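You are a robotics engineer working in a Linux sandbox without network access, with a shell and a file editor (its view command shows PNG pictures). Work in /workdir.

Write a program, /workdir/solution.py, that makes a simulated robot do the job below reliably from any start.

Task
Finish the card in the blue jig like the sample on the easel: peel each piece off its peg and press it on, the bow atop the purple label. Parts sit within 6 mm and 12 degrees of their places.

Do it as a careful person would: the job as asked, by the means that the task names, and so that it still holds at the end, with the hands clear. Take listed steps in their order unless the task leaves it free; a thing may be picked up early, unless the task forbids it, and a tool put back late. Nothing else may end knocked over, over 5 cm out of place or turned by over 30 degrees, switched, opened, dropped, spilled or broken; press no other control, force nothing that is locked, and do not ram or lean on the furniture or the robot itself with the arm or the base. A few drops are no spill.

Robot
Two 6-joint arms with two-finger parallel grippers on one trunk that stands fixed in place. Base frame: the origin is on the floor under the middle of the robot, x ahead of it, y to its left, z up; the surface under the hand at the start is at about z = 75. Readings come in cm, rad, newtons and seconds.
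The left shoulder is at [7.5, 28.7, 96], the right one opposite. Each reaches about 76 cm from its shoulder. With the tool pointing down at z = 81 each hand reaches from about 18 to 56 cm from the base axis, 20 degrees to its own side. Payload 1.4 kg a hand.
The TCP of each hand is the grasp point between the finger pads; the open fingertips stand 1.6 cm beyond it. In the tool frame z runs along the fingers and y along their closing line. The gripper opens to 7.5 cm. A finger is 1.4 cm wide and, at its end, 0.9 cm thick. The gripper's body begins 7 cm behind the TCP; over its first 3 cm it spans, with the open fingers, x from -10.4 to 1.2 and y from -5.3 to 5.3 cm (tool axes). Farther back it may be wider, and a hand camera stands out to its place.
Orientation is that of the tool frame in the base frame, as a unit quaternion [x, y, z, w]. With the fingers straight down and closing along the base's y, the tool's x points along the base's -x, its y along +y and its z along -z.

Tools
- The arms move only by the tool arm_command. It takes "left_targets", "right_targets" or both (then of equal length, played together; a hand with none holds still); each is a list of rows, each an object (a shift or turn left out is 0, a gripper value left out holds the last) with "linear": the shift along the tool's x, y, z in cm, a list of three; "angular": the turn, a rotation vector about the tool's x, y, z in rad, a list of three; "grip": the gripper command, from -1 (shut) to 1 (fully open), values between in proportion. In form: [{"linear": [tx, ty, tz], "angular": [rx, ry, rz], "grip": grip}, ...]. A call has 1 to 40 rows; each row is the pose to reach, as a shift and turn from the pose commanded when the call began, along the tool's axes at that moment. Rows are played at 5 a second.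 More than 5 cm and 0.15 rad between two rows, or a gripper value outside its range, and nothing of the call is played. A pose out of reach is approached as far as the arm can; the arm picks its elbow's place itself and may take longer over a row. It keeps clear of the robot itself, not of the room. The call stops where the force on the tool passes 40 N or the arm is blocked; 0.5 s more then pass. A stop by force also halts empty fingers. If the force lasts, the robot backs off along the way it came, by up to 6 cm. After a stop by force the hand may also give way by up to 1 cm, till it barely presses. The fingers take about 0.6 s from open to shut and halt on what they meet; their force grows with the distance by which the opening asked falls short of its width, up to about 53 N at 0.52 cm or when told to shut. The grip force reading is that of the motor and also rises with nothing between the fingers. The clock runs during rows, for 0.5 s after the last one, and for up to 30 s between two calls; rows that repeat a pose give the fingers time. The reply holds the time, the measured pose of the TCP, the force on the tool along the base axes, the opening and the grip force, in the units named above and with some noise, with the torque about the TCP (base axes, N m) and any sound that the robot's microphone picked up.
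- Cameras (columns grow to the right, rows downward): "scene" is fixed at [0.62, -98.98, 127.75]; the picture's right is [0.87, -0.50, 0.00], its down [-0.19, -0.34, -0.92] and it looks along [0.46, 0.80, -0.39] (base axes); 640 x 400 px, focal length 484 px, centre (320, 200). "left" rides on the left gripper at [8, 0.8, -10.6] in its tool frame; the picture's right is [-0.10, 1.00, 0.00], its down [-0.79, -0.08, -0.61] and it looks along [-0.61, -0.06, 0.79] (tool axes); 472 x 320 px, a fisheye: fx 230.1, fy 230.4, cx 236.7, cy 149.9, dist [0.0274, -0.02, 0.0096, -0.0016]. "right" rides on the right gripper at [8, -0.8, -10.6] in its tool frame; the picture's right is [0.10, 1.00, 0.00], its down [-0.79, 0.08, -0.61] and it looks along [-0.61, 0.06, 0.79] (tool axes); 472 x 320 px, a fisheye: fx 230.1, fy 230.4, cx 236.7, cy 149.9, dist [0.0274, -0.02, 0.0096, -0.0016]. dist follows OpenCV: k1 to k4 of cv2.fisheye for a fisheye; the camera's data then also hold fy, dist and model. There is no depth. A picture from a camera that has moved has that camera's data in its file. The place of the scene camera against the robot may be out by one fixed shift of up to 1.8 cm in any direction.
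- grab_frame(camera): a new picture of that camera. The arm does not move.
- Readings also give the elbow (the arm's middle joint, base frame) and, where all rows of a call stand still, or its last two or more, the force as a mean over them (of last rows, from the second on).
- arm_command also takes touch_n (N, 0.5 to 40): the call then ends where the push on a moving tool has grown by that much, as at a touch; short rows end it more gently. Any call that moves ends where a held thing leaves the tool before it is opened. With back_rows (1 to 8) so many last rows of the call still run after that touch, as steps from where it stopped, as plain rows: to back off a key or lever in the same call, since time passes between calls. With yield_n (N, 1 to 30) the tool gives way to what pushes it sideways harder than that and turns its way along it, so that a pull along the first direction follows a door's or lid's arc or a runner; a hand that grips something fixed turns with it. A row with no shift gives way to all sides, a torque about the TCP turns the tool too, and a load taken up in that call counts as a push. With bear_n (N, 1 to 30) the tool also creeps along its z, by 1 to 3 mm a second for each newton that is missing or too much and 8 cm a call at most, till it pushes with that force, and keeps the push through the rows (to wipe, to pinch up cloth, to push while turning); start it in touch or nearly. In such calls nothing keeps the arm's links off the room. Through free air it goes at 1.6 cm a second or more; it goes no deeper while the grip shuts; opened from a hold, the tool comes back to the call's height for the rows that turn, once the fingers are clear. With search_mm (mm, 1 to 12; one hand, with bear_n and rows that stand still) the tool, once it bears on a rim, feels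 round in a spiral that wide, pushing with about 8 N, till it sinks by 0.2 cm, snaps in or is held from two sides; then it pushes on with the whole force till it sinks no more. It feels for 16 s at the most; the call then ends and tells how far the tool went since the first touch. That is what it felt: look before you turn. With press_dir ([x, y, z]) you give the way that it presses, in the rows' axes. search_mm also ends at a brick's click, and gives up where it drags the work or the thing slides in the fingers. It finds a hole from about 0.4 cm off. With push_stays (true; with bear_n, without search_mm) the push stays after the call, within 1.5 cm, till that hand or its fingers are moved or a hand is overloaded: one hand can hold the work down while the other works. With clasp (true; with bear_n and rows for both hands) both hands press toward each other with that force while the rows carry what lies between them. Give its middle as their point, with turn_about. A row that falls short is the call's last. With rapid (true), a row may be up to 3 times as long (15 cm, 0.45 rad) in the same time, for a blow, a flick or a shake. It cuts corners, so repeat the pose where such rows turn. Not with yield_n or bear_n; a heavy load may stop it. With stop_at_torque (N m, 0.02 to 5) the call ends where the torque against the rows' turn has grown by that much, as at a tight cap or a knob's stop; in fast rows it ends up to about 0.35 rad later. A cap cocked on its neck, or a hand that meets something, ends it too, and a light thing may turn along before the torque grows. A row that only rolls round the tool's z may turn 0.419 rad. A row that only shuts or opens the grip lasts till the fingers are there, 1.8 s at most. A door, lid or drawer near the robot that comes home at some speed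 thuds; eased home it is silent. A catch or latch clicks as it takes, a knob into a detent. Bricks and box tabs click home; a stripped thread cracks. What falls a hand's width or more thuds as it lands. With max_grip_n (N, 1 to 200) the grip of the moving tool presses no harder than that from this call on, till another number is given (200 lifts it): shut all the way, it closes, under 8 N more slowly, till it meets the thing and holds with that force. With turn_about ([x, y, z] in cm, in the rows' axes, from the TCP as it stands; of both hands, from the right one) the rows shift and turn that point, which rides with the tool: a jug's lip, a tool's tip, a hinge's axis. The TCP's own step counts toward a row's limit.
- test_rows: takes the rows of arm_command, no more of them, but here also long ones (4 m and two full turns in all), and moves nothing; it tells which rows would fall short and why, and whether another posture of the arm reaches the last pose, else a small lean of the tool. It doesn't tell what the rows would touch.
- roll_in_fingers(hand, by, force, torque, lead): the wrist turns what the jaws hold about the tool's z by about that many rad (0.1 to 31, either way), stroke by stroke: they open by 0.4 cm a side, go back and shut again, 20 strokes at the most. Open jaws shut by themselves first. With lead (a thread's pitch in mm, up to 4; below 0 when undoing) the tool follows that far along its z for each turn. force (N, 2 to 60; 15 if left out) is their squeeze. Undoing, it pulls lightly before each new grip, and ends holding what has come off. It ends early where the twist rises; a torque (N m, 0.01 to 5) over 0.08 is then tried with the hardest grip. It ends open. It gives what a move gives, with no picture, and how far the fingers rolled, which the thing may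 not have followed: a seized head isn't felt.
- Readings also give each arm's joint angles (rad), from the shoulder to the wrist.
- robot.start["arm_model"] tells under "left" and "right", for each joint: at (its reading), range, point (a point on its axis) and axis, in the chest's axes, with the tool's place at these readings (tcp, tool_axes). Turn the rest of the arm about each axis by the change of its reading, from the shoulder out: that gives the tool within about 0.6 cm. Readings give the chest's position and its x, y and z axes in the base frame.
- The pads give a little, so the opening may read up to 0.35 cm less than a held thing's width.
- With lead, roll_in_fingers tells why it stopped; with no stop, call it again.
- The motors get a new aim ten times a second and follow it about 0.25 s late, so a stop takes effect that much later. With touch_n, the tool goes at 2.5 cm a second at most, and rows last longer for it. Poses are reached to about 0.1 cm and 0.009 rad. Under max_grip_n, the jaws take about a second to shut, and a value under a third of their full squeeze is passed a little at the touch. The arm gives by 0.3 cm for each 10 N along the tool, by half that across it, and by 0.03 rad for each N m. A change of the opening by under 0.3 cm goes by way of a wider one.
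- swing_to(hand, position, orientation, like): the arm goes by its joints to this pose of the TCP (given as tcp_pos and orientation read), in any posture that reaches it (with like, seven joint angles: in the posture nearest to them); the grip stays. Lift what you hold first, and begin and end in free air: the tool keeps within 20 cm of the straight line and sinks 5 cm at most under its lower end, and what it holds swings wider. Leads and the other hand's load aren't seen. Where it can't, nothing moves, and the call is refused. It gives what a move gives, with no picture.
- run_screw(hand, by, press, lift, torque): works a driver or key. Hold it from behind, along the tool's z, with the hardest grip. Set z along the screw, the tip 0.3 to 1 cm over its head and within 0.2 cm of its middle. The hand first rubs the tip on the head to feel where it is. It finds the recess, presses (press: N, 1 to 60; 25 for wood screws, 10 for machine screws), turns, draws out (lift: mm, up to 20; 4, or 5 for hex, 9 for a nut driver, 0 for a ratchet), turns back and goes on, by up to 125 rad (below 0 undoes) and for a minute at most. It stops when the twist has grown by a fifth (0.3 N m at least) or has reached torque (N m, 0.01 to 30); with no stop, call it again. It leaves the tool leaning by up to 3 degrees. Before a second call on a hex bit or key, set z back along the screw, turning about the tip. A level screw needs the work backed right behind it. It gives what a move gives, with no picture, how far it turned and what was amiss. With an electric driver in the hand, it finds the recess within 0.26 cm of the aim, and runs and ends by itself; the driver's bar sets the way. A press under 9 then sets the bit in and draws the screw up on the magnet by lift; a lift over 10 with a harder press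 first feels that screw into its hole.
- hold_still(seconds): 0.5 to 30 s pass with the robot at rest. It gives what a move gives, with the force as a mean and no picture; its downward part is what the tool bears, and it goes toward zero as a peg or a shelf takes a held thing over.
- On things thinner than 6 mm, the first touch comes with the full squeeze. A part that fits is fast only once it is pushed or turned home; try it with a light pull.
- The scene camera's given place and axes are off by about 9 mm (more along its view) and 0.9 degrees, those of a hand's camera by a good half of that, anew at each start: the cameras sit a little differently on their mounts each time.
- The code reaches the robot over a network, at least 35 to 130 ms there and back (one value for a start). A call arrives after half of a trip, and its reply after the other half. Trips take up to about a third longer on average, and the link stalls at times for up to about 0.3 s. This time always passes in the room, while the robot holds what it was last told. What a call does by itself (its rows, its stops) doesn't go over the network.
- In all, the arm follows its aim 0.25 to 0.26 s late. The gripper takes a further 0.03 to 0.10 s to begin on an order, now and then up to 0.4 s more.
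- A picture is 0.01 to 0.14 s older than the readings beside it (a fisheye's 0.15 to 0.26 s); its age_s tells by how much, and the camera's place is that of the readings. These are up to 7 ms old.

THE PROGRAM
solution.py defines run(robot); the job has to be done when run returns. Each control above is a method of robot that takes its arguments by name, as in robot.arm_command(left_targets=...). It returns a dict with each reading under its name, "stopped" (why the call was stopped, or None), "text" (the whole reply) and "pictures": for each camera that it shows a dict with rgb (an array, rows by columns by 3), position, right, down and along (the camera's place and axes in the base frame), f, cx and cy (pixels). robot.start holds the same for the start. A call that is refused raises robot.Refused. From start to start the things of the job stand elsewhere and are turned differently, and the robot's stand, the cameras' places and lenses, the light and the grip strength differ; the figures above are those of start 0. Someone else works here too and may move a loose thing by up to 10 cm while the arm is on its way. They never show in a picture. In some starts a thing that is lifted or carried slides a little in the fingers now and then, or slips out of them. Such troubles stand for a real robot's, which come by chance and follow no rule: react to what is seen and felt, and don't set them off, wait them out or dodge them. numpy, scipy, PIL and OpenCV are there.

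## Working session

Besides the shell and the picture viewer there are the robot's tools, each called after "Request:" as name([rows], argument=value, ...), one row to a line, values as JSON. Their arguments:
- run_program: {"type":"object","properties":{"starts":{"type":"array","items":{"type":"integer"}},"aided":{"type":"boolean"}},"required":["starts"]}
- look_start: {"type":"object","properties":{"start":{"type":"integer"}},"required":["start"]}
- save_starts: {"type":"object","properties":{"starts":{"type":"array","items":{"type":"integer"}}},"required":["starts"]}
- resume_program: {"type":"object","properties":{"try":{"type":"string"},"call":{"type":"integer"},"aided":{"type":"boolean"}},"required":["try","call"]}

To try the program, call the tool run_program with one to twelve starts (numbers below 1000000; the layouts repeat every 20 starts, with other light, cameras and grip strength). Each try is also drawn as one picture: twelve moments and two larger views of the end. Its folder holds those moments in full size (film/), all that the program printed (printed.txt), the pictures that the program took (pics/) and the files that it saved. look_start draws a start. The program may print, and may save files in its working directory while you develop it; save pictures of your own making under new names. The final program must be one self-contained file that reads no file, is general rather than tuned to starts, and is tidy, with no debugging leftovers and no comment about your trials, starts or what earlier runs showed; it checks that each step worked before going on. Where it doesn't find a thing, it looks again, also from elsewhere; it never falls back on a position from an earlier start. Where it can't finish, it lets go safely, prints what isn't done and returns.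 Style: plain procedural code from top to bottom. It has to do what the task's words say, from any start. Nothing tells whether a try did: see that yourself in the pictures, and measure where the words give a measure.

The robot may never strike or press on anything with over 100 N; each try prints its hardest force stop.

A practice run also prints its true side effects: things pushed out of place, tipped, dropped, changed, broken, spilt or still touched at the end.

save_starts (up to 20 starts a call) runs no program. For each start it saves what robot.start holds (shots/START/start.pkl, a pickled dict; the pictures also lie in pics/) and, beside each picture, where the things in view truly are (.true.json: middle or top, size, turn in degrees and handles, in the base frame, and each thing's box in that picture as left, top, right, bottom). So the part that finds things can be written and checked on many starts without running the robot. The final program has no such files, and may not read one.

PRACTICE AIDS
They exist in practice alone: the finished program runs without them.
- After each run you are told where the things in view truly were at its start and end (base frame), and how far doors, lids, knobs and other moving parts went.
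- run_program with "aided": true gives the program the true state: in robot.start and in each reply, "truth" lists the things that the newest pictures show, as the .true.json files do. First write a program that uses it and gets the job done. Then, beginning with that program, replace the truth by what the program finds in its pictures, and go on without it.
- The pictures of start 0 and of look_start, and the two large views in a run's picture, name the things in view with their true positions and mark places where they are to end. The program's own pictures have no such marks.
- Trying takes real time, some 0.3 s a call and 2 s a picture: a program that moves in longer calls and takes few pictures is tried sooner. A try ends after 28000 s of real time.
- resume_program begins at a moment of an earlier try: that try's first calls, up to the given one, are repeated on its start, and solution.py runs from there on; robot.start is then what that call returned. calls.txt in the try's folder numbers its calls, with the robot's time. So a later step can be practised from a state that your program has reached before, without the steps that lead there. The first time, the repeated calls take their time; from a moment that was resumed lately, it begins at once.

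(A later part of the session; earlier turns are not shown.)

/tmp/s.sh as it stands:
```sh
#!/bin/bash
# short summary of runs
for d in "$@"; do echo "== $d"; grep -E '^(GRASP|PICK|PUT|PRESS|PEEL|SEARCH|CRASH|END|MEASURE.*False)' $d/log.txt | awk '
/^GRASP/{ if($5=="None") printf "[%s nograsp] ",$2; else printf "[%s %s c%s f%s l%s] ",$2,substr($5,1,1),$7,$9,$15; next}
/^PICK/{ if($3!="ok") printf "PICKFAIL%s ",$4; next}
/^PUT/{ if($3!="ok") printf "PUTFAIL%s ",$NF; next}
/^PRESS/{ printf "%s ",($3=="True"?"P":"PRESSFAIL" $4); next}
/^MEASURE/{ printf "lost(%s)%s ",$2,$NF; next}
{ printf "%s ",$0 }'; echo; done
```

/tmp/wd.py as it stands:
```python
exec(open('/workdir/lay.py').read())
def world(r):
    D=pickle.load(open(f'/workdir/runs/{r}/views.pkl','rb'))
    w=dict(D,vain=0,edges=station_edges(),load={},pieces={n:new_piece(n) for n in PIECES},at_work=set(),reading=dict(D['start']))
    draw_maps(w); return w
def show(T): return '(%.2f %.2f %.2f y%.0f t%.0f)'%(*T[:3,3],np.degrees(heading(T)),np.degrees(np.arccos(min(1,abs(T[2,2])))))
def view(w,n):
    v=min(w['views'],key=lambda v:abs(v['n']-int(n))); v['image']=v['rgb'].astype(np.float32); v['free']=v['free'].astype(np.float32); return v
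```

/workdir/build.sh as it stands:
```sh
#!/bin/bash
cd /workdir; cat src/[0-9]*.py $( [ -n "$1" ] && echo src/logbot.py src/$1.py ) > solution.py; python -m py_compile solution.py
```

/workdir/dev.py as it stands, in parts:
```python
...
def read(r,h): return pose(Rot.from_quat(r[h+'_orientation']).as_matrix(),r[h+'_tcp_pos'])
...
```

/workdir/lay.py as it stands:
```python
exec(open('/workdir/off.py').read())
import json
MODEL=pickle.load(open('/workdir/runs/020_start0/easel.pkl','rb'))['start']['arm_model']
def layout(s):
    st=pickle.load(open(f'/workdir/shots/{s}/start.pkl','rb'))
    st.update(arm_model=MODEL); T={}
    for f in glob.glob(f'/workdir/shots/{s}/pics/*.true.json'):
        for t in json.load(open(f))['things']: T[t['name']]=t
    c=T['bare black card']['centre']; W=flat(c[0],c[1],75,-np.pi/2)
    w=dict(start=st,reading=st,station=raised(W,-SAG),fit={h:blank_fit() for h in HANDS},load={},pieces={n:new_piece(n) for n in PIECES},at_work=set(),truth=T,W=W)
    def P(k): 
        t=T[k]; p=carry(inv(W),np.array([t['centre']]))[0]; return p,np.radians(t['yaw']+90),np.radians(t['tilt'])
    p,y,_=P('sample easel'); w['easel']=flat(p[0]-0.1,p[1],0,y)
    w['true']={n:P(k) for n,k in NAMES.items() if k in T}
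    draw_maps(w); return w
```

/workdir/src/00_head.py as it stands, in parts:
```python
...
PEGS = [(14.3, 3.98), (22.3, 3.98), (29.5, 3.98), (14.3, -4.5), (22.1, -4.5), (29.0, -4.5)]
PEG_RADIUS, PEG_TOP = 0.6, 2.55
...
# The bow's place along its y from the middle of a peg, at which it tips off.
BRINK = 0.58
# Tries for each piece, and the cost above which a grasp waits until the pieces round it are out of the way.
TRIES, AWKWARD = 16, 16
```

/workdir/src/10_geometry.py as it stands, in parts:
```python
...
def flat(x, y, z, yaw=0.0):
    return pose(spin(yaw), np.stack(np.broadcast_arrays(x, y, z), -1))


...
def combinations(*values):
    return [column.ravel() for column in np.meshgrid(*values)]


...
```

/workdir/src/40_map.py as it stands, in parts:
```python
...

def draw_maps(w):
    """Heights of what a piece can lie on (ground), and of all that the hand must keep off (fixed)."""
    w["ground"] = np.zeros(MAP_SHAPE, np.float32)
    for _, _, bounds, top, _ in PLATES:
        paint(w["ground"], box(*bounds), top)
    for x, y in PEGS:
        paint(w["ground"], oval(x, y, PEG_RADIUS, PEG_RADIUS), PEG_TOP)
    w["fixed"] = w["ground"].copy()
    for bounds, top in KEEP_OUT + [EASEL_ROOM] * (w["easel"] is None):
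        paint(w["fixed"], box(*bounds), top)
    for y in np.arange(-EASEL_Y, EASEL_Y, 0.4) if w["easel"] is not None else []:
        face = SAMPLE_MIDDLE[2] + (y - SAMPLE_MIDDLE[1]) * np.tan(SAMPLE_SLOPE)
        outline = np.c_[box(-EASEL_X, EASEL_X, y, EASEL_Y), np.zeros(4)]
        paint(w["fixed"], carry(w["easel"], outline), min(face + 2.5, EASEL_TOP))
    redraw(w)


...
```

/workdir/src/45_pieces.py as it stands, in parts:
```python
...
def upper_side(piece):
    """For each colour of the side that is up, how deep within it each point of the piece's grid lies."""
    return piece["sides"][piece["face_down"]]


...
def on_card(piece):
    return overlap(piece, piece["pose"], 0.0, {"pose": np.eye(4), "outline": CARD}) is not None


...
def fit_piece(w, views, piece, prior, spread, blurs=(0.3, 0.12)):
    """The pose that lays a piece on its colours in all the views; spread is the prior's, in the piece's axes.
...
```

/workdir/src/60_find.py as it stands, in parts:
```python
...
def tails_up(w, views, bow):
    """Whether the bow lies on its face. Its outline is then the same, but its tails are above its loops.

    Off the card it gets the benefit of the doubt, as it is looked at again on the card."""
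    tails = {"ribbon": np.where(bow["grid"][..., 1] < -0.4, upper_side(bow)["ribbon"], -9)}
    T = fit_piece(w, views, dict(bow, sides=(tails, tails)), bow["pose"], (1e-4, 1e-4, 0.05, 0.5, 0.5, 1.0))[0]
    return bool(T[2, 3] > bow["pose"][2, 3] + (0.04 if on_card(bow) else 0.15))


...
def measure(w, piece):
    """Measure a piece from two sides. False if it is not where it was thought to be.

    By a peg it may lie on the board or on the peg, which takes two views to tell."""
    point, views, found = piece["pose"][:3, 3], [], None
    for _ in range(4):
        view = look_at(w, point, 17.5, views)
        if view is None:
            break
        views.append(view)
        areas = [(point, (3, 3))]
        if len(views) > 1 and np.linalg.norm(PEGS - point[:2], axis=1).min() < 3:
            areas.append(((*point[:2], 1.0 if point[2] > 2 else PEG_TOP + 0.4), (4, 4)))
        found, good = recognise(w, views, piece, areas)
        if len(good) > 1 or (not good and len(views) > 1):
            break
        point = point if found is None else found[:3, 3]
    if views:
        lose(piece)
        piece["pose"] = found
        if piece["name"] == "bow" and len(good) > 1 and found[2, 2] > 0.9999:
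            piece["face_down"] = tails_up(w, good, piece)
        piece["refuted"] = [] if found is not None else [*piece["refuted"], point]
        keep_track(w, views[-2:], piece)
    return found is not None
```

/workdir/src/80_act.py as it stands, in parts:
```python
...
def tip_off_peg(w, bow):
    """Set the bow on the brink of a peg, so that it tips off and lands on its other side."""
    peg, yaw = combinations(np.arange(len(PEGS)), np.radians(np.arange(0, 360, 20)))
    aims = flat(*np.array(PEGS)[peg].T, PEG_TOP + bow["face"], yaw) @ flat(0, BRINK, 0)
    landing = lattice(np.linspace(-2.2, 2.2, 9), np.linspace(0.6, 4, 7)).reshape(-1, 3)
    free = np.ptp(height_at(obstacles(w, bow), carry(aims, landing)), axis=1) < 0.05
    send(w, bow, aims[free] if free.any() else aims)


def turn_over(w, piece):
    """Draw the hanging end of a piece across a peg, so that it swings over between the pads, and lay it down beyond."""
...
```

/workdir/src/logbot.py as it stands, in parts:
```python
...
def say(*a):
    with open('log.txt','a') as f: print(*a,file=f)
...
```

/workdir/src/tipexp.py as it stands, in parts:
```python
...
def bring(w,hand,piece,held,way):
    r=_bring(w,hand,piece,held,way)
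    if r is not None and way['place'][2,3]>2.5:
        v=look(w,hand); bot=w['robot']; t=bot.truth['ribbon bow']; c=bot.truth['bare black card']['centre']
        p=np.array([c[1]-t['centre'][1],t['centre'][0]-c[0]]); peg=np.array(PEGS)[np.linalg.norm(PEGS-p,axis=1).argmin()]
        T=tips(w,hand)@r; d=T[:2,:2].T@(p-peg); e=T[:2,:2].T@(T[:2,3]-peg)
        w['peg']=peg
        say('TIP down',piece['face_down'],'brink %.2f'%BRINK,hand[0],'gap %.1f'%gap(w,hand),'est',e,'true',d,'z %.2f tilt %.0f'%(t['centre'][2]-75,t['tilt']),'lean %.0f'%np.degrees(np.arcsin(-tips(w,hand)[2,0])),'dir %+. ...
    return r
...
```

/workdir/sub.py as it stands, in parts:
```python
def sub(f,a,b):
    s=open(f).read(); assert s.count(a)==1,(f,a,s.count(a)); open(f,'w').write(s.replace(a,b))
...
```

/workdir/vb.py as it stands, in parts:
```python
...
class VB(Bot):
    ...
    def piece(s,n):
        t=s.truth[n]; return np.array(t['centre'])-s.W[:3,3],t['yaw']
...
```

```bash
cd /workdir; for d in runs/072_*; do echo == $d; grep -E '^(TIP|PICK.*FAIL|PUT.*FAIL|MEASURE.*False)' $d/log.txt | sed -E 's/TIPPED down (\w+) dist (\S+) \(\S+ \S+ (\S+) \S+ (\S+)\).*/=> \1 d\2 z\3 \4/; s/TIP down //; s/^(PICK|PUT|MEASURE) \w+ .*/\1FAIL/' | awk '/^=>/{print;next}{printf "%s ",$0}' ; echo; done
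```

```text
== runs/072_start302
False brink 0.55 l gap 0.7 est [-0.02  0.4 ] true [0.01 0.35] z 3.00 tilt 1 lean -1 dir +0 fall 0.00 => False d0.2 z2.83 t0
False brink 0.55 l gap 3.3 est [0.09 0.62] true [0.12 0.55] z 3.00 tilt 0 lean 1 dir +1 fall 0.00 => True d2.4 z0.88 t0
True brink 0.38 l gap 3.3 est [-0.05  0.47] true [-0.18  0.37] z 3.10 tilt 179 lean 0 dir -1 fall 0.00 => False d2.2 z0.88 t0
False brink 0.55 l gap 3.3 est [0.08 0.53] true [0.12 0.55] z 3.00 tilt 1 lean 1 dir +1 fall 0.00 => True d2.4 z0.88 t0
True brink 0.45 l gap 3.3 est [-0.06  0.43] true [-0.11  0.29] z 3.00 tilt 179 lean 1 dir -1 fall 0.00 => False d2.4 z0.88 t0
False brink 0.55 l gap 3.3 est [0.05 0.61] true [0.18 0.68] z 3.10 tilt 1 lean 0 dir +1 fall 0.00 => True d0.8 z0.88 t0
True brink 0.52 l gap 3.3 est [0.03 0.7 ] true [0.11 0.87] z 3.20 tilt 36 lean -2 dir +1 fall 0.00 => True d0.8 z0.88 t0
True brink 0.59 l gap 3.3 est [0.03 0.64] true [0.07 0.96] z 3.50 tilt 33 lean -2 dir +1 fall 0.00 => False d0.9 z0.88 t0
False brink 0.55 l gap 3.3 est [0.14 0.58] true [0.21 0.59] z 3.00 tilt 1 lean 1 dir +1 fall 0.00 => True d2.4 z0.88 t0
True brink 0.38 l gap 3.3 est [-0.13  0.44] true [-0.26  0.31] z 3.00 tilt 179 lean 1 dir -1 fall 0.00 => False d2.2 z0.88 t0
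False brink 0.55 l gap 3.3 est [-0.08  0.62] true [-0.05  0.71] z 3.00 tilt 1 lean 1 dir +1 fall 0.00 => True d2.4 z0.88 t0
PUTFAIL True brink 0.52 r gap 3.3 est [-0.15  0.53] true [-0.12  0.69] z 3.10 tilt 177 lean -2 dir +1 fall 0.00 => False d2.5 z0.88 t0
False brink 0.55 r gap 3.3 est [0.06 0.71] true [0.1  0.63] z 3.00 tilt 2 lean -3 dir -1 fall 0.00 => False d2.4 z0.88 t0
False brink 0.55 r gap 3.3 est [-0.01  0.54] true [-0.01  0.61] z 3.00 tilt 178 lean -2 dir +1 fall 0.00 => False d2.4 z0.88 t0
False brink 0.55 r gap 3.3 est [0.1 0.5] true [0.11 0.41] z 3.00 tilt 3 lean -3 dir -1 fall 0.00 => True d2.2 z0.88 t0
True brink 0.59 r gap 3.3 est [0.05 0.48] true [0.01 0.51] z 3.00 tilt 178 lean -2 dir +1 fall 0.00 => False d2.4 z0.88 t0
False brink 0.55 r gap 3.3 est [0.13 0.44] true [0.11 0.41] z 3.00 tilt 3 lean -2 dir -1 fall 0.00 => True d2.2 z0.88 t0
True brink 0.38 r gap 3.3 est [0.   0.28] true [-0.07  0.39] z 3.00 tilt 177 lean -2 dir +1 fall 0.00 => False d2.3 z0.88 t0
False brink 0.55 r gap 3.3 est [0.04 0.43] true [0.07 0.27] z 3.00 tilt 4 lean -2 dir -1 fall 0.00 => True d2.2 z0.88 t0
True brink 0.45 r gap 3.3 est [-0.04  0.37] true [-0.09  0.49] z 3.00 tilt 178 lean -2 dir +1 fall 0.00 => False d2.3 z0.88 t0
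False brink 0.55 r gap 3.3 est [0.05 0.61] true [0.06 0.5 ] z 3.00 tilt 3 lean -2 dir -1 fall 0.00 
== runs/072_start304
False brink 0.55 r gap 3.3 est [0.09 0.48] true [0.15 0.5 ] z 3.00 tilt 2 lean 10 dir +1 fall 0.00 => True d2.2 z0.88 t0
True brink 0.45 r gap 3.3 est [-0.    0.45] true [0.04 0.36] z 3.00 tilt 179 lean 1 dir -1 fall 0.00 => False d2.1 z0.88 t0
PICKFAIL False brink 0.55 l gap 3.3 est [0.03 0.49] true [-0.01  0.51] z 3.00 tilt 2 lean 1 dir +1 fall 0.00 => True d2.1 z0.88 t0
True brink 0.52 l gap 3.3 est [-0.18  0.52] true [-0.16  0.32] z 3.00 tilt 179 lean 1 dir -1 fall 0.00 => False d2.3 z0.88 t0
False brink 0.55 r gap 3.3 est [-0.02  0.64] true [-0.05  0.56] z 3.10 tilt 11 lean -2 dir -1 fall 0.00 => True d2.2 z0.88 t0
True brink 0.59 r gap 3.4 est [0.12 0.67] true [0.13 0.78] z 2.90 tilt 176 lean -2 dir +1 fall 0.00 => True d0.6 z0.88 t0
PICKFAIL PICKFAIL True brink 0.52 l gap 3.3 est [-0.06  0.58] true [-0.09  0.63] z 3.00 tilt 178 lean -2 dir +1 fall 0.00 => False d2.4 z0.88 t0
False brink 0.55 l gap 3.3 est [-0.12  0.54] true [-0.06  0.5 ] z 3.00 tilt 2 lean -2 dir -1 fall 0.00 => True d2.2 z0.88 t0
True brink 0.59 r gap 3.3 est [0.12 0.56] true [0.1  0.43] z 3.00 tilt 178 lean 0 dir -1 fall 0.00 => False d2.2 z0.88 t0
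False brink 0.55 r gap 3.3 est [0.12 0.49] true [0.16 0.5 ] z 3.00 tilt 1 lean 0 dir +1 fall 0.00 => True d2.3 z0.88 t0
True brink 0.38 r gap 3.3 est [-0.06  0.26] true [-0.01  0.14] z 3.00 tilt 179 lean 0 dir -1 fall 0.00 => False d0.3 z2.83 t0
False brink 0.55 r gap 3.3 est [0.07 0.33] true [0.05 0.22] z 3.00 tilt 178 lean 0 dir -1 fall 0.00 => False d0.3 z2.93 t2
False brink 0.55 r gap 3.3 est [0.05 0.57] true [0.09 0.58] z 3.00 tilt 178 lean -2 dir -1 fall 0.00 => False d2.4 z0.88 t0
False brink 0.55 r gap 3.3 est [-0.03  0.59] true [0.08 0.56] z 3.00 tilt 1 lean 0 dir +1 fall 0.00 => True d2.3 z0.88 t0
True brink 0.45 r gap 3.3 est [-0.07  0.42] true [-0.02  0.28] z 3.00 tilt 179 lean 1 dir -1 fall 0.00 => True d0.4 z2.91 t5
True brink 0.52 r gap 3.3 est [-0.02  0.54] true [0.03 0.5 ] z 3.00 tilt 174 lean -4 dir -1 fall 0.00 => False d2.3 z0.88 t0
False brink 0.55 r gap 3.3 est [-0.09  0.6 ] true [0.   0.62] z 3.00 tilt 1 lean 1 dir +1 fall 0.00 => True d2.4 z0.88 t0
PUTFAIL 
== runs/072_start314
False brink 0.55 r gap 3.3 est [0.15 0.66] true [0.11 0.6 ] z 3.20 tilt 2 lean -2 dir -1 fall 0.00 => False d2.4 z0.88 t0
False brink 0.55 r gap 3.3 est [0.12 0.71] true [0.13 0.78] z 3.00 tilt 178 lean -2 dir +1 fall 0.00 => True d0.8 z0.88 t0
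True brink 0.59 r gap 3.4 est [-0.04  0.57] true [-0.08  0.69] z 3.00 tilt 178 lean -2 dir +1 fall 0.00 => False d2.5 z0.88 t0
False brink 0.55 r gap 3.3 est [0.05 0.43] true [0.01 0.32] z 3.10 tilt 3 lean -2 dir -1 fall 0.00 => True d2.1 z0.88 t0
True brink 0.38 r gap 3.3 est [0.01 0.36] true [0.02 0.48] z 3.00 tilt 178 lean -2 dir +1 fall 0.00 => False d2.1 z0.88 t0
False brink 0.55 r gap 3.3 est [0.1  0.64] true [0.08 0.5 ] z 3.10 tilt 2 lean -2 dir -1 fall 0.00 => True d2.3 z0.88 t0
True brink 0.45 r gap 3.3 est [0.13 0.41] true [0.16 0.5 ] z 3.00 tilt 178 lean -2 dir +1 fall 0.00 => False d2.4 z0.88 t0
False brink 0.55 r gap 3.3 est [0.05 0.5 ] true [0.04 0.41] z 3.20 tilt 2 lean -2 dir -1 fall 0.00 => True d2.3 z0.88 t0
True brink 0.52 r gap 3.3 est [-0.13  0.57] true [-0.14  0.61] z 3.00 tilt 178 lean -2 dir +1 fall 0.00 => False d2.5 z0.88 t0
False brink 0.55 r gap 3.3 est [-0.12  0.64] true [-0.11  0.57] z 3.00 tilt 3 lean -2 dir -1 fall 0.00 => True d2.4 z0.88 t0
True brink 0.59 r gap 3.3 est [0.07 0.59] true [0.06 0.7 ] z 3.00 tilt 177 lean -2 dir +1 fall 0.00 => False d2.5 z0.88 t0
False brink 0.55 r gap 3.3 est [0.03 0.62] true [0.08 0.5 ] z 3.00 tilt 2 lean -2 dir -1 fall 0.00 => True d2.1 z0.88 t0
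True brink 0.38 r gap 3.3 est [0.07 0.5 ] true [0.08 0.56] z 3.00 tilt 178 lean -2 dir +1 fall 0.00 => False d2.3 z0.88 t0
False brink 0.55 r gap 3.3 est [0.06 0.65] true [0.11 0.6 ] z 3.00 tilt 3 lean -2 dir -1 fall 0.00 => True d2.3 z0.88 t0
True brink 0.45 r gap 3.3 est [0.05 0.34] true [0.03 0.34] z 3.00 tilt 179 lean -2 dir +1 fall 0.00 => False d2.2 z0.88 t0
False brink 0.55 r gap 3.3 est [-0.02  0.61] true [-0.01  0.54] z 3.00 tilt 2 lean -2 dir -1 fall 0.00 => True d2.3 z0.88 t0
True brink 0.52 r gap 3.3 est [0.07 0.46] true [0.08 0.56] z 3.00 tilt 178 lean -1 dir +1 fall 0.00 => False d2.3 z0.88 t0
False brink 0.55 r gap 3.3 est [0.06 0.57] true [0.08 0.5 ] z 3.20 tilt 2 lean -2 dir -1 fall 0.00 => True d2.2 z0.88 t0
True brink 0.59 r gap 3.3 est [0.05 0.55] true [0.   0.62] z 3.00 tilt 178 lean -2 dir +1 fall 0.00 => False d2.4 z0.88 t0
False brink 0.55 r gap 3.3 est [0.09 0.42] true [0.14 0.38] z 3.10 tilt 2 lean -2 dir -1 fall 0.00 => False d2.1 z0.88 t0
False brink 0.55 r gap 3.3 est [-0.    0.42] true [0.01 0.48] z 3.00 tilt 178 lean -1 dir +1 fall 0.00 
== runs/072_start318
False brink 0.55 r gap 3.4 est [-0.03  0.61] true [-0.07  0.69] z 3.00 tilt 1 lean 0 dir +1 fall 0.00 => True d2.4 z0.88 t0
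True brink 0.52 r gap 3.3 est [-0.06  0.51] true [-0.1   0.35] z 3.10 tilt 179 lean 1 dir -1 fall 0.00 => False d2.3 z0.88 t0
False brink 0.55 r gap 3.3 est [0.08 0.53] true [0.08 0.56] z 3.10 tilt 1 lean 0 dir +1 fall 0.00 => True d2.3 z0.88 t0
True brink 0.59 r gap 3.3 est [0.04 0.49] true [0.04 0.36] z 3.00 tilt 179 lean 1 dir -1 fall 0.00 => False d2.3 z0.88 t0
False brink 0.55 r gap 3.3 est [-0.07  0.58] true [-0.06  0.55] z 3.00 tilt 1 lean 1 dir +1 fall 0.00 => True d2.3 z0.88 t0
True brink 0.38 r gap 3.3 est [0.05 0.42] true [0.12 0.29] z 3.00 tilt 179 lean 1 dir -1 fall 0.00 => True d0.3 z2.99 t11
True brink 0.52 r gap 3.4 est [-0.01  0.53] true [-0.04  0.42] z 3.00 tilt 179 lean 1 dir -1 fall 0.00 => False d2.2 z0.88 t0
False brink 0.55 r gap 3.3 est [0.12 0.6 ] true [0.14 0.64] z 3.00 tilt 1 lean 1 dir +1 fall 0.00 => True d2.5 z0.88 t0
True brink 0.59 r gap 3.3 est [-0.01  0.64] true [-0.05  0.56] z 3.00 tilt 179 lean 1 dir -1 fall 0.00 => False d2.3 z0.88 t0
False brink 0.55 r gap 3.3 est [0.06 0.53] true [0.08 0.56] z 3.00 tilt 2 lean 0 dir +1 fall 0.00 => True d2.3 z0.88 t0
True brink 0.38 r gap 3.3 est [-0.    0.36] true [0.05 0.22] z 3.00 tilt 179 lean 1 dir -1 fall 0.00 => True d0.3 z2.83 t0
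True brink 0.45 r gap 3.3 est [0.08 0.41] true [0.12 0.29] z 3.00 tilt 180 lean 1 dir -1 fall 0.00 => True d0.3 z2.83 t0
True brink 0.52 r gap 3.3 est [0.05 0.54] true [0.12 0.29] z 3.00 tilt 179 lean 0 dir -1 fall 0.00 => False d2.4 z0.88 t0
False brink 0.55 r gap 3.3 est [0.  0.5] true [0.08 0.56] z 3.10 tilt 1 lean 1 dir +1 fall 0.00 => True d2.3 z0.88 t0
True brink 0.59 r gap 3.3 est [0.07 0.65] true [0.1  0.44] z 3.00 tilt 179 lean 1 dir -1 fall 0.00 => False d2.4 z0.88 t0
False brink 0.55 r gap 3.4 est [-0.02  0.33] true [0.03 0.34] z 3.10 tilt 1 lean 0 dir +1 fall 0.00 => True d2.1 z0.88 t0
True brink 0.38 r gap 3.3 est [0.06 0.41] true [0.12 0.29] z 3.00 tilt 179 lean 0 dir -1 fall 0.00 => True d0.3 z2.83 t0
True brink 0.45 r gap 3.3 est [-0.01  0.38] true [-0.01  0.14] z 3.10 tilt 178 lean 1 dir -1 fall 0.00 => True d0.2 z2.83 t0
True brink 0.52 r gap 3.3 est [0.06 0.53] true [0.04 0.36] z 3.00 tilt 179 lean 1 dir -1 fall 0.00 
```

```bash
cd /workdir; cat > /tmp/tl.py <<'E'
import os,sys
os.environ['OMP_NUM_THREADS']=os.environ['OPENBLAS_NUM_THREADS']='1'
exec(open('/tmp/wd.py').read())
import re,multiprocessing as mp
def stat(w,views,bow):
    tl={"ribbon": np.where(bow["grid"][..., 1] < -0.4, upper_side(bow)["ribbon"], -9)}
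    return fit_piece(w, views, dict(bow, sides=(tl, tl)), bow["pose"], (1e-4, 1e-4, 0.05, 0.5, 0.5, 1.0))[0][2,3]-bow['pose'][2,3]
def job(r):
    w=world(r); bow=w['pieces']['bow']; out=[]; L=open(f'runs/{r}/log.txt').read().split('\n')
    for i,l in enumerate(L):
        m=re.match(r'MEASURE bow try \d+ True \((\S+) (\S+) (\S+) y(\S+) t(\S+)\) true\((\S+) (\S+) (\S+) y(\S+) t(\S+)\).*#(\d+)',l)
        if not m or m[5]!='0': continue
        t=[x for x in L[max(0,i-12):i] if x.startswith('  tails')]
        if not t: continue
        x,y,z,yaw=map(float,m.groups()[:4]); down=float(m[10])>90
        w['pieces']['moon']['pressed']=abs(x)<3 and z>1.5
        vs=[view(w,v['n']) for v in w['views'] if v['n']<=int(m[11])][-2:]
        bow['pose']=flat(x,y,z,np.radians(yaw)); s=stat(w,vs,bow)
        d=[(v['camera'][:3,3]-bow['pose'][:3,3])@bow['pose'][:3,:3] for v in vs]; d=[a[:2]/a[2] for a in d]
        out.append((r,int(m[11]),down,on_card(bow),s,d[0],d[1],bow['pose'],''.join(v['hand'][0] for v in vs)))
        for v in w['views']: v.pop('image',None); v.pop('maps',None)
    return out
if __name__=='__main__':
    R=[f.split('/')[1] for f in sorted(glob.glob('runs/%s/views.pkl'%sys.argv[1]))]
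    O=sum(mp.Pool(2).map(job,R,1),[]); pickle.dump(O,open('/tmp/tl.pkl','wb'))
    for card in (0,1):
        for down in (0,1):
            a=[o for o in O if o[2]==down and o[3]==card]; print('card',card,'down',down,len(a),np.sort([o[4] for o in a]))
    for o in O:
        if (o[4]<0.2) if o[2] else (o[4]>-0.05): print(o[0],o[1],o[2],o[3],'%.2f'%o[4],'base',o[6]-o[5],o[5],show(o[7]),o[8])
E
time python /tmp/tl.py '0[67][1-8]*'
```

```text
card 0 down 0 67 [-0.43 -0.36 -0.32 -0.31 -0.3  -0.3  -0.3  -0.28 -0.27 -0.27 -0.26 -0.26 -0.25 -0.25 -0.24 -0.24 -0.24 -0.24 -0.23 -0.22 -0.22 -0.22 -0.22 -0.22 -0.22 -0.22 -0.21 -0.21 -0.21 -0.21 -0.21 -0.21 -0.21
 -0.21 -0.21 -0.21 -0.21 -0.2  -0.2  -0.2  -0.2  -0.2  -0.2  -0.19 -0.18 -0.18 -0.18 -0.18 -0.18 -0.17 -0.17 -0.17 -0.16 -0.15 -0.14 -0.13 -0.13 -0.12 -0.1  -0.1  -0.09 -0.06 -0.04 -0.    0.06  0.3
  0.33]
card 0 down 1 43 [0.08 0.14 0.14 0.17 0.17 0.18 0.18 0.18 0.18 0.18 0.19 0.21 0.22 0.22 0.22 0.22 0.23 0.23 0.23 0.23 0.23 0.24 0.25 0.25 0.26 0.26 0.27 0.28 0.28 0.29 0.29 0.29 0.3  0.3  0.31 0.31 0.33 0.34 0.35
 0.36 0.36 0.38 0.4 ]
card 1 down 0 17 [-0.28 -0.28 -0.28 -0.27 -0.27 -0.26 -0.25 -0.24 -0.24 -0.23 -0.23 -0.2  -0.19 -0.18 -0.16 -0.15 -0.13]
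card 1 down 1 0 []
061_start116 553 False False -0.00 base [0.54 0.52] [-0.24  0.12] (22.65 -10.98 0.28 y159 t0) ll
062_start116 440 False False 0.06 base [0.53 0.55] [-0.24  0.11] (22.65 -10.98 0.28 y159 t0) ll
062_start197 131 False False -0.04 base [-0.1  -0.18] [-0.28  0.15] (18.08 -10.17 0.28 y-97 t0) rr
072_start302 241 False False 0.33 base [-0.6  -0.04] [0.01 0.24] (13.95 3.26 0.88 y152 t0) ll
072_start302 273 False False 0.30 base [-0.6   0.03] [0.02 0.22] (13.93 3.27 0.88 y156 t0) ll
072_start302 341 True False 0.17 base [-0.07 -0.86] [-0.01 -0.14] (13.21 1.88 0.88 y-26 t0) ll
072_start302 413 True False 0.19 base [-0.68 -0.16] [ 0.04 -0.14] (13.40 1.75 0.88 y-24 t0) ll
072_start302 505 True False 0.14 base [ 0.23 -0.52] [0.   0.52] (20.01 -3.25 0.88 y-119 t0) rr
072_start304 312 True False 0.18 base [-0.47  0.42] [ 0.19 -0.03] (14.83 3.13 0.88 y-158 t0) ll
072_start304 383 True False 0.18 base [ 0.58 -0.44] [-0.14  0.28] (23.94 -3.28 0.88 y126 t0) ll
072_start304 483 True False 0.08 base [ 0.02 -0.78] [0.   0.09] (28.78 -4.33 2.83 y43 t0) rr
072_start314 71 True False 0.14 base [-0.11 -0.55] [-0.05  0.32] (28.29 -2.20 0.88 y-163 t0) rr
072_start314 169 True False 0.18 base [-0.56 -0.23] [0.   0.01] (28.29 -2.53 0.88 y-160 t0) rr
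072_start314 439 True False 0.17 base [-0.44 -0.32] [0.   0.15] (28.23 -2.49 0.88 y-159 t0) rr
072_start314 573 True False 0.18 base [-0.59 -0.22] [ 0.01 -0.  ] (28.19 -2.39 0.88 y-161 t0) rr
072_start314 710 True False 0.18 base [-0.52 -0.33] [0. 0.] (28.52 -2.45 0.88 y-173 t0) rr
real	1m14.090s
user	2m3.707s
sys	0m15.628s
```

```bash
cd /workdir; cat > /tmp/p.py <<'E'
from sub import sub
sub('src/80_act.py','''    """Set the bow on the brink of a peg, so that it tips off and lands on its other side."""
    peg, yaw = combinations(np.arange(len(PEGS)), np.radians(np.arange(0, 360, 20)))
    aims = flat(*np.array(PEGS)[peg].T, PEG_TOP + bow["face"], yaw) @ flat(0, BRINK, 0)
''','''    """Set the bow on the brink of a peg, so that it tips off and lands on its other side.

    It goes farther out if it has stayed on the peg, and less far if it has slid straight down it."""
    brink = BRINK
    if peg_distance(bow["pose"][:3, 3]) < 1.3:
        brink += 0.08 if bow["pose"][2, 3] > PEG_TOP else -0.1
    peg, yaw = combinations(np.arange(len(PEGS)), np.radians(np.arange(0, 360, 20)))
    aims = flat(*np.array(PEGS)[peg].T, PEG_TOP + bow["face"], yaw) @ flat(0, brink, 0)
''')
sub('src/60_find.py','np.linalg.norm(PEGS - point[:2], axis=1).min() < 3','peg_distance(point) < 3')
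sub('src/60_find.py','(0.04 if on_card(bow) else 0.15)','(0.04 if on_card(bow) else 0.1)')
sub('src/40_map.py','''def draw_maps(w):''','''def peg_distance(point):
    return np.linalg.norm(PEGS - point[:2], axis=1).min()


def draw_maps(w):''')
sub('src/00_head.py','BRINK = 0.58','BRINK = 0.53')
sub('src/00_head.py','TRIES, AWKWARD = 16, 16','TRIES, AWKWARD = 20, 16')
E
PYTHONPATH=. python /tmp/p.py; cat > src/flipfirst.py <<'E'
_move=move_piece; FLIPPED=[]
def move_piece(w,piece,ready):
    if piece['name']=='bow' and not FLIPPED and piece['pose'][2,2]>0.99:
        FLIPPED.append(1); say('PEEL forcedflip'); return tip_off_peg(w,piece)
    return _move(w,piece,ready)
E
awk 'length>120{print FILENAME": "FNR}' src/[0-9]*.py; ./build.sh flipfirst
```

```text
(no output)
```

Request:
run_program(starts=[302,321,329,335], aided=true)

```text
start 302: the program ran to its end; ended at 1078 s after 515 calls; force stops 0; side effects: none; picture: runs/073_start302/film.png
truly, at the start (base frame, cm): moon sticker middle [44.8, 19.1, 76.0], turned -88.0 degrees; round label sticker middle [27.9, -3.0, 75.7], turned -57.0 degrees; pumpkin sticker middle [37.4, -1.1, 75.8], turned 16.0 degrees; bat sticker middle [30.5, 16.1, 75.7], turned -144.0 degrees; banner sticker middle [28.0, -9.6, 75.2], turned -170.0 degrees; ribbon bow middle [29.7, 10.5, 76.0], turned 22.0 degrees; bare black card middle [36.5, 26.0, 75.7], turned -90.0 degrees; sample easel middle [42.4, 41.5, 82.5], turned -91.0 degrees; glue stick cap middle [55.0, 24.5, 82.8], turned 90.0 degrees; glue stick middle [55.0, 24.5, 79.0], turned 90.0 degrees; punch lever middle [62.8, 6.5, 80.4], turned to -0.0 degrees (shut 0.0, open 17.0); circle punch middle [63.0, 6.5, 77.3], turned 90.0 degrees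; purple card strip middle [67.0, 15.5, 75.0], turned 93.0 degrees
truly, at the end (base frame, cm): moon sticker middle [39.7, 25.9, 76.0], turned 4.0 degrees; round label sticker middle [39.3, 25.4, 76.4], turned -89.0 degrees; pumpkin sticker middle [33.4, 28.7, 76.0], turned -89.0 degrees; bat sticker middle [34.4, 24.0, 76.0], turned -91.0 degrees; banner sticker middle [31.7, 24.0, 76.0], turned -89.0 degrees; ribbon bow middle [40.3, 25.3, 77.0], turned -95.0 degrees; sample easel middle [42.4, 41.5, 82.5], turned -91.0 degrees; bare black card middle [36.5, 26.0, 75.7], turned -90.0 degrees; glue stick cap middle [55.0, 24.5, 82.8], turned 90.0 degrees; glue stick middle [55.0, 24.5, 79.0], turned 90.0 degrees; bare acrylic block middle [69.9, -42.1, 75.9], turned 130.0 degrees; tablet middle [66.5, -22.4, 75.8], turned 90.0 degrees
truly, parts that move: punch lever turns from 0 (shut) to 17 (open) degrees: -0 at the start, -0 to -0 on the way, -0 at the end; press crank turns from 0 (shut) to 1440 (open) degrees: 0 at the start, 0 to 0 on the way, 0 at the end; steel roller turns from -10 (shut) to 1100 (open) degrees: 0 at the start, 0 to 0 on the way, 0 at the end; tablet power key slides from 0 (shut) to 2 (open) mm: -0 at the start, -0 to -0 on the way, -0 at the end
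All six pieces are pressed on in their places.

start 321: the program ran to its end; ended at 1116 s after 522 calls; force stops 0; side effects: none; picture: runs/073_start321/film.png
truly, at the start (base frame, cm): moon sticker middle [24.1, 7.1, 75.9], turned 30.0 degrees; round label sticker middle [21.0, -0.7, 75.2], turned -123.0 degrees; pumpkin sticker middle [33.6, -19.8, 75.2], turned 93.0 degrees; bat sticker middle [22.1, -8.0, 75.6], turned 9.0 degrees; banner sticker middle [44.7, -1.6, 75.2], turned 118.0 degrees; ribbon bow middle [24.7, -18.1, 75.4], turned 125.0 degrees; bare black card middle [31.5, 16.0, 75.7], turned -90.0 degrees; glue stick cap middle [50.0, 14.5, 82.8], turned 90.0 degrees; glue stick middle [50.0, 14.5, 79.0], turned 90.0 degrees; sample easel middle [33.3, 32.9, 82.5], turned -80.0 degrees; punch lever middle [57.8, -3.5, 80.4], turned to -0.0 degrees (shut 0.0, open 17.0); circle punch middle [58.0, -3.5, 77.3], turned 90.0 degrees; tablet middle [61.5, -32.4, 75.8], turned 90.0 degrees; purple card strip middle [62.0, 5.5, 75.0], turned 93.0 degrees; burnisher middle [68.0, -17.1, 75.2], turned 90.0 degrees; button dish middle [70.5, -6.0, 76.2], turned 90.0 degrees
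truly, at the end (base frame, cm): moon sticker middle [34.7, 16.0, 76.0], turned 69.0 degrees; round label sticker middle [34.5, 15.5, 76.4], turned -89.0 degrees; pumpkin sticker middle [28.2, 18.7, 76.0], turned -89.0 degrees; bat sticker middle [29.6, 14.0, 76.0], turned -90.0 degrees; banner sticker middle [26.6, 14.0, 76.0], turned -91.0 degrees; ribbon bow middle [35.3, 15.6, 77.0], turned -90.0 degrees; sample easel middle [33.3, 32.9, 82.5], turned -80.0 degrees; bare black card middle [31.5, 16.0, 75.7], turned -90.0 degrees; glue stick cap middle [50.0, 14.5, 82.8], turned 90.0 degrees; glue stick middle [50.0, 14.5, 79.0], turned 90.0 degrees; tablet middle [61.5, -32.4, 75.8], turned 90.0 degrees; bare acrylic block middle [64.9, -52.1, 75.9], turned 130.0 degrees
truly, parts that move: punch lever turns from 0 (shut) to 17 (open) degrees: -0 at the start, -0 to -0 on the way, -0 at the end; press crank turns from 0 (shut) to 1440 (open) degrees: 0 at the start, 0 to 0 on the way, 0 at the end; tablet power key slides from 0 (shut) to 2 (open) mm: -0 at the start, -0 to -0 on the way, -0 at the end; steel roller turns from -10 (shut) to 1100 (open) degrees: 0 at the start, 0 to 0 on the way, 0 at the end
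All six pieces are pressed on in their places.

start 329: the program ran to its end; ended at 924 s after 431 calls; force stops 0; side effects: none; picture: runs/073_start329/film.png
truly, at the start (base frame, cm): moon sticker middle [35.5, -3.3, 77.8], turned -90.0 degrees; round label sticker middle [42.2, -2.5, 75.2], turned -149.0 degrees; pumpkin sticker middle [43.5, -24.3, 75.2], turned -137.0 degrees; bat sticker middle [24.7, -20.6, 75.8], turned 133.0 degrees; banner sticker middle [24.2, -15.3, 75.8], turned -4.0 degrees; ribbon bow middle [42.7, -11.0, 75.4], turned 38.0 degrees; sample easel middle [42.6, 28.1, 82.5], turned -106.0 degrees; punch lever middle [57.8, -8.5, 80.4], turned to -0.0 degrees (shut 0.0, open 17.0); circle punch middle [58.0, -8.5, 77.3], turned 90.0 degrees; bare black card middle [31.5, 11.0, 75.7], turned -90.0 degrees; tablet middle [61.5, -37.4, 75.8], turned 90.0 degrees; glue stick cap middle [50.0, 9.5, 82.8], turned 90.0 degrees; burnisher middle [68.0, -22.1, 75.2], turned 90.0 degrees; glue stick middle [50.0, 9.5, 79.0], turned 90.0 degrees; purple card strip middle [62.0, 0.5, 75.0], turned 93.0 degrees; clear tool cap middle [72.2, -26.4, 75.9], turned -13.0 degrees
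truly, at the end (base frame, cm): moon sticker middle [34.5, 10.8, 76.0], turned -50.0 degrees; round label sticker middle [34.5, 10.4, 76.4], turned -89.0 degrees; pumpkin sticker middle [28.3, 13.5, 76.0], turned -91.0 degrees; bat sticker middle [29.4, 9.1, 76.0], turned -90.0 degrees; banner sticker middle [26.5, 8.8, 76.0], turned -90.0 degrees; ribbon bow middle [35.3, 10.4, 77.0], turned -90.0 degrees; sample easel middle [42.6, 28.1, 82.5], turned -106.0 degrees; bare black card middle [31.5, 11.0, 75.7], turned -90.0 degrees; glue stick cap middle [50.0, 9.5, 82.8], turned 90.0 degrees; tablet middle [61.5, -37.4, 75.8], turned 90.0 degrees; glue stick middle [50.0, 9.5, 79.0], turned 90.0 degrees; punch lever middle [57.8, -8.5, 80.4], turned to -0.0 degrees (shut 0.0, open 17.0); circle punch middle [58.0, -8.5, 77.3], turned 90.0 degrees; bare acrylic block middle [64.9, -57.1, 75.9], turned 130.0 degrees
truly, parts that move: punch lever turns from 0 (shut) to 17 (open) degrees: -0 at the start, -0 to -0 on the way, -0 at the end; press crank turns from 0 (shut) to 1440 (open) degrees: 0 at the start, 0 to 0 on the way, 0 at the end; steel roller turns from -10 (shut) to 1100 (open) degrees: 0 at the start, 0 to 0 on the way, 0 at the end; tablet power key slides from 0 (shut) to 2 (open) mm: -0 at the start, -0 to -0 on the way, -0 at the end
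All six pieces are pressed on in their places.

start 335: the program ran to its end; ended at 1453 s after 633 calls; force stops 0; side effects: none; picture: runs/073_start335/film.png
truly, at the start (base frame, cm): moon sticker middle [58.7, -14.1, 75.2], turned 18.0 degrees; round label sticker middle [58.9, -6.5, 75.2], turned 114.0 degrees; pumpkin sticker middle [47.8, -19.9, 75.2], turned 90.0 degrees; bat sticker middle [37.8, 7.2, 75.2], turned 0.0 degrees; banner sticker middle [37.1, -17.3, 75.5], turned -114.0 degrees; ribbon bow middle [36.9, -6.2, 75.4], turned 131.0 degrees; bare black card middle [46.5, 16.0, 75.7], turned -90.0 degrees; sample easel middle [51.8, 32.2, 82.5], turned -83.0 degrees; glue stick cap middle [65.0, 14.5, 82.8], turned 90.0 degrees; glue stick middle [65.0, 14.5, 79.0], turned 90.0 degrees
truly, at the end (base frame, cm): moon sticker middle [49.7, 16.0, 76.0], turned 159.0 degrees; round label sticker middle [49.4, 15.3, 76.4], turned -90.0 degrees; pumpkin sticker middle [43.4, 18.8, 76.0], turned -90.0 degrees; bat sticker middle [44.4, 14.0, 76.0], turned -90.0 degrees; banner sticker middle [41.6, 13.8, 76.0], turned -90.0 degrees; ribbon bow middle [50.0, 15.3, 77.0], turned -89.0 degrees; sample easel middle [51.8, 32.2, 82.5], turned -83.0 degrees; bare black card middle [46.5, 16.0, 75.7], turned -90.0 degrees; glue stick cap middle [65.0, 14.5, 82.8], turned 90.0 degrees
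truly, parts that move: punch lever turns from 0 (shut) to 17 (open) degrees: -0 at the start, -0 to -0 on the way, -0 at the end; press crank turns from 0 (shut) to 1440 (open) degrees: 0 at the start, 0 to 0 on the way, 0 at the end; steel roller turns from -10 (shut) to 1100 (open) degrees: 0 at the start, 0 to 0 on the way, 0 at the end; tablet power key slides from 0 (shut) to 2 (open) mm: -0 at the start, -0 to -0 on the way, -0 at the end
All six pieces are pressed on in their places.
```

```bash
cd /workdir; /tmp/s.sh runs/073_*; grep -h -E '^(CHECK bow|  tails)' runs/073_*/log.txt | cut -c1-110; ./build.sh; cp solution.py final_074.py; rm -rf src_bak_074; cp -r src src_bak_074; python -m pyflakes solution.py 2>/dev/null | head
```

```text
== runs/073_start302
SEARCH ['bat', 'banner', 'pumpkin', 'moon', 'label', 'bow'] [bat l c1.8 f1 l0] P [banner l c1.0 f1 l0] P [pumpkin l c4.8 f1 l19] P SEARCH ['label'] [moon l c0.7 f1 l0] PEEL True PUTFAIL#213 [moon l c0.7 f1 l0] PEEL True P [label l c2.0 f1 l9] P PEEL forcedflip [bow l c7.0 f0 l0] [bow l c0.2 f1 l0] [bow r c4.4 f0 l0] [bow l c0.1 f1 l0] P P P P END calls 515 t 1078.1 real 1068 
== runs/073_start321
SEARCH ['bat', 'banner', 'pumpkin', 'moon', 'label', 'bow'] [bat l c1.9 f1 l0] [bat l c0.6 f1 l0] PEEL True P lost(banner)#120 [banner r c4.6 f1 l0] P [pumpkin r c6.7 f0 l0] [pumpkin l c1.3 f1 l0] P [moon l c0.6 f1 l0] P [label l c0.7 f1 l0] P PEEL forcedflip [bow r c4.5 f1 l0] [bow r c0.0 f1 l0] [bow l c1.1 f1 l0] P P P P END calls 522 t 1115.7 real 1070 
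== runs/073_start329
SEARCH ['bat', 'banner', 'pumpkin', 'moon', 'label', 'bow'] [bat r c3.8 f1 l0] P [banner r c1.1 f1 l0] P [pumpkin r c4.0 f1 l9] P [moon l c1.1 f1 l0] P [label l c0.9 f1 l0] P PEEL forcedflip [bow r c1.8 f1 l9] [bow r c0.0 f1 l0] [bow l c0.6 f1 l0] P P P P END calls 431 t 923.8 real 888 
== runs/073_start335
SEARCH ['bat', 'banner', 'pumpkin', 'moon', 'label', 'bow'] [bat l c2.6 f1 l0] SEARCH ['pumpkin'] P [banner l c8.8 f1 l0] P [pumpkin r c7.6 f0 l0] [pumpkin l c2.2 f1 l0] P [moon r c9.4 f0 l19] [moon l c1.3 f1 l0] P [label r c11.2 f0 l27] [label l c1.1 f1 l0] PICKFAIL#361 lost(label)#367 [label l c3.7 f1 l19] P PEEL forcedflip [bow r c7.2 f0 l-9] [bow r c0.2 f1 l0] [bow r c0.1 f1 l0] [bow l c1.3 f1 l0] PUTFAIL#533 [bow l c1.0 f1 l9] P P P P END calls 633 t 1452.5 real 1330 
  tails False true(15.5 -6.8 1.0 y112 t0)
  tails True true(24.2 2.3 1.0 y-138 t180)
  tails False true(23.5 -2.7 1.0 y148 t0)
  tails False true(25.9 -3.9 1.0 y-89 t0)
  tails False true(0.7 3.8 2.0 y-5 t0)
CHECK bow True (0.71 3.82 1.88 y-5 t0) true(0.7 3.8 2.0 y-5 t0)
CHECK bow True (0.67 3.84 1.88 y-4 t0) true(0.7 3.8 2.0 y-5 t0)
  tails False true(34.1 -6.8 0.4 y-145 t0)
  tails True true(15.7 2.2 1.0 y-139 t180)
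  tails False true(27.6 -2.4 1.0 y-151 t0)
  tails False true(0.5 3.8 2.0 y0 t0)
CHECK bow True (0.43 3.81 1.88 y0 t0) true(0.5 3.8 2.0 y0 t0)
CHECK bow True (0.44 3.83 1.88 y0 t0) true(0.4 3.8 2.0 y0 t0)
  tails False true(22.0 11.2 0.4 y128 t0)
  tails True true(15.8 2.2 1.0 y-142 t180)
  tails False true(20.7 -2.7 1.0 y-143 t0)
  tails False true(0.6 3.8 2.0 y1 t0)
CHECK bow True (0.61 3.85 1.88 y1 t0) true(0.6 3.9 2.0 y0 t0)
CHECK bow True (0.61 3.86 1.88 y1 t0) true(0.6 3.8 2.0 y0 t0)
  tails False true(22.2 -9.6 0.4 y-139 t0)
  tails True true(23.1 -4.6 1.6 y-101 t73)
  tails True true(24.1 -4.8 1.0 y-100 t180)
  tails False true(20.7 -2.8 1.0 y-137 t0)
  tails False true(15.0 -2.5 1.0 y-55 t0)
  tails False true(0.7 3.5 2.0 y1 t0)
CHECK bow True (0.66 3.54 1.88 y1 t0) true(0.7 3.5 2.0 y1 t0)
CHECK bow True (0.70 3.54 1.88 y1 t0) true(0.7 3.5 2.0 y1 t0)
```

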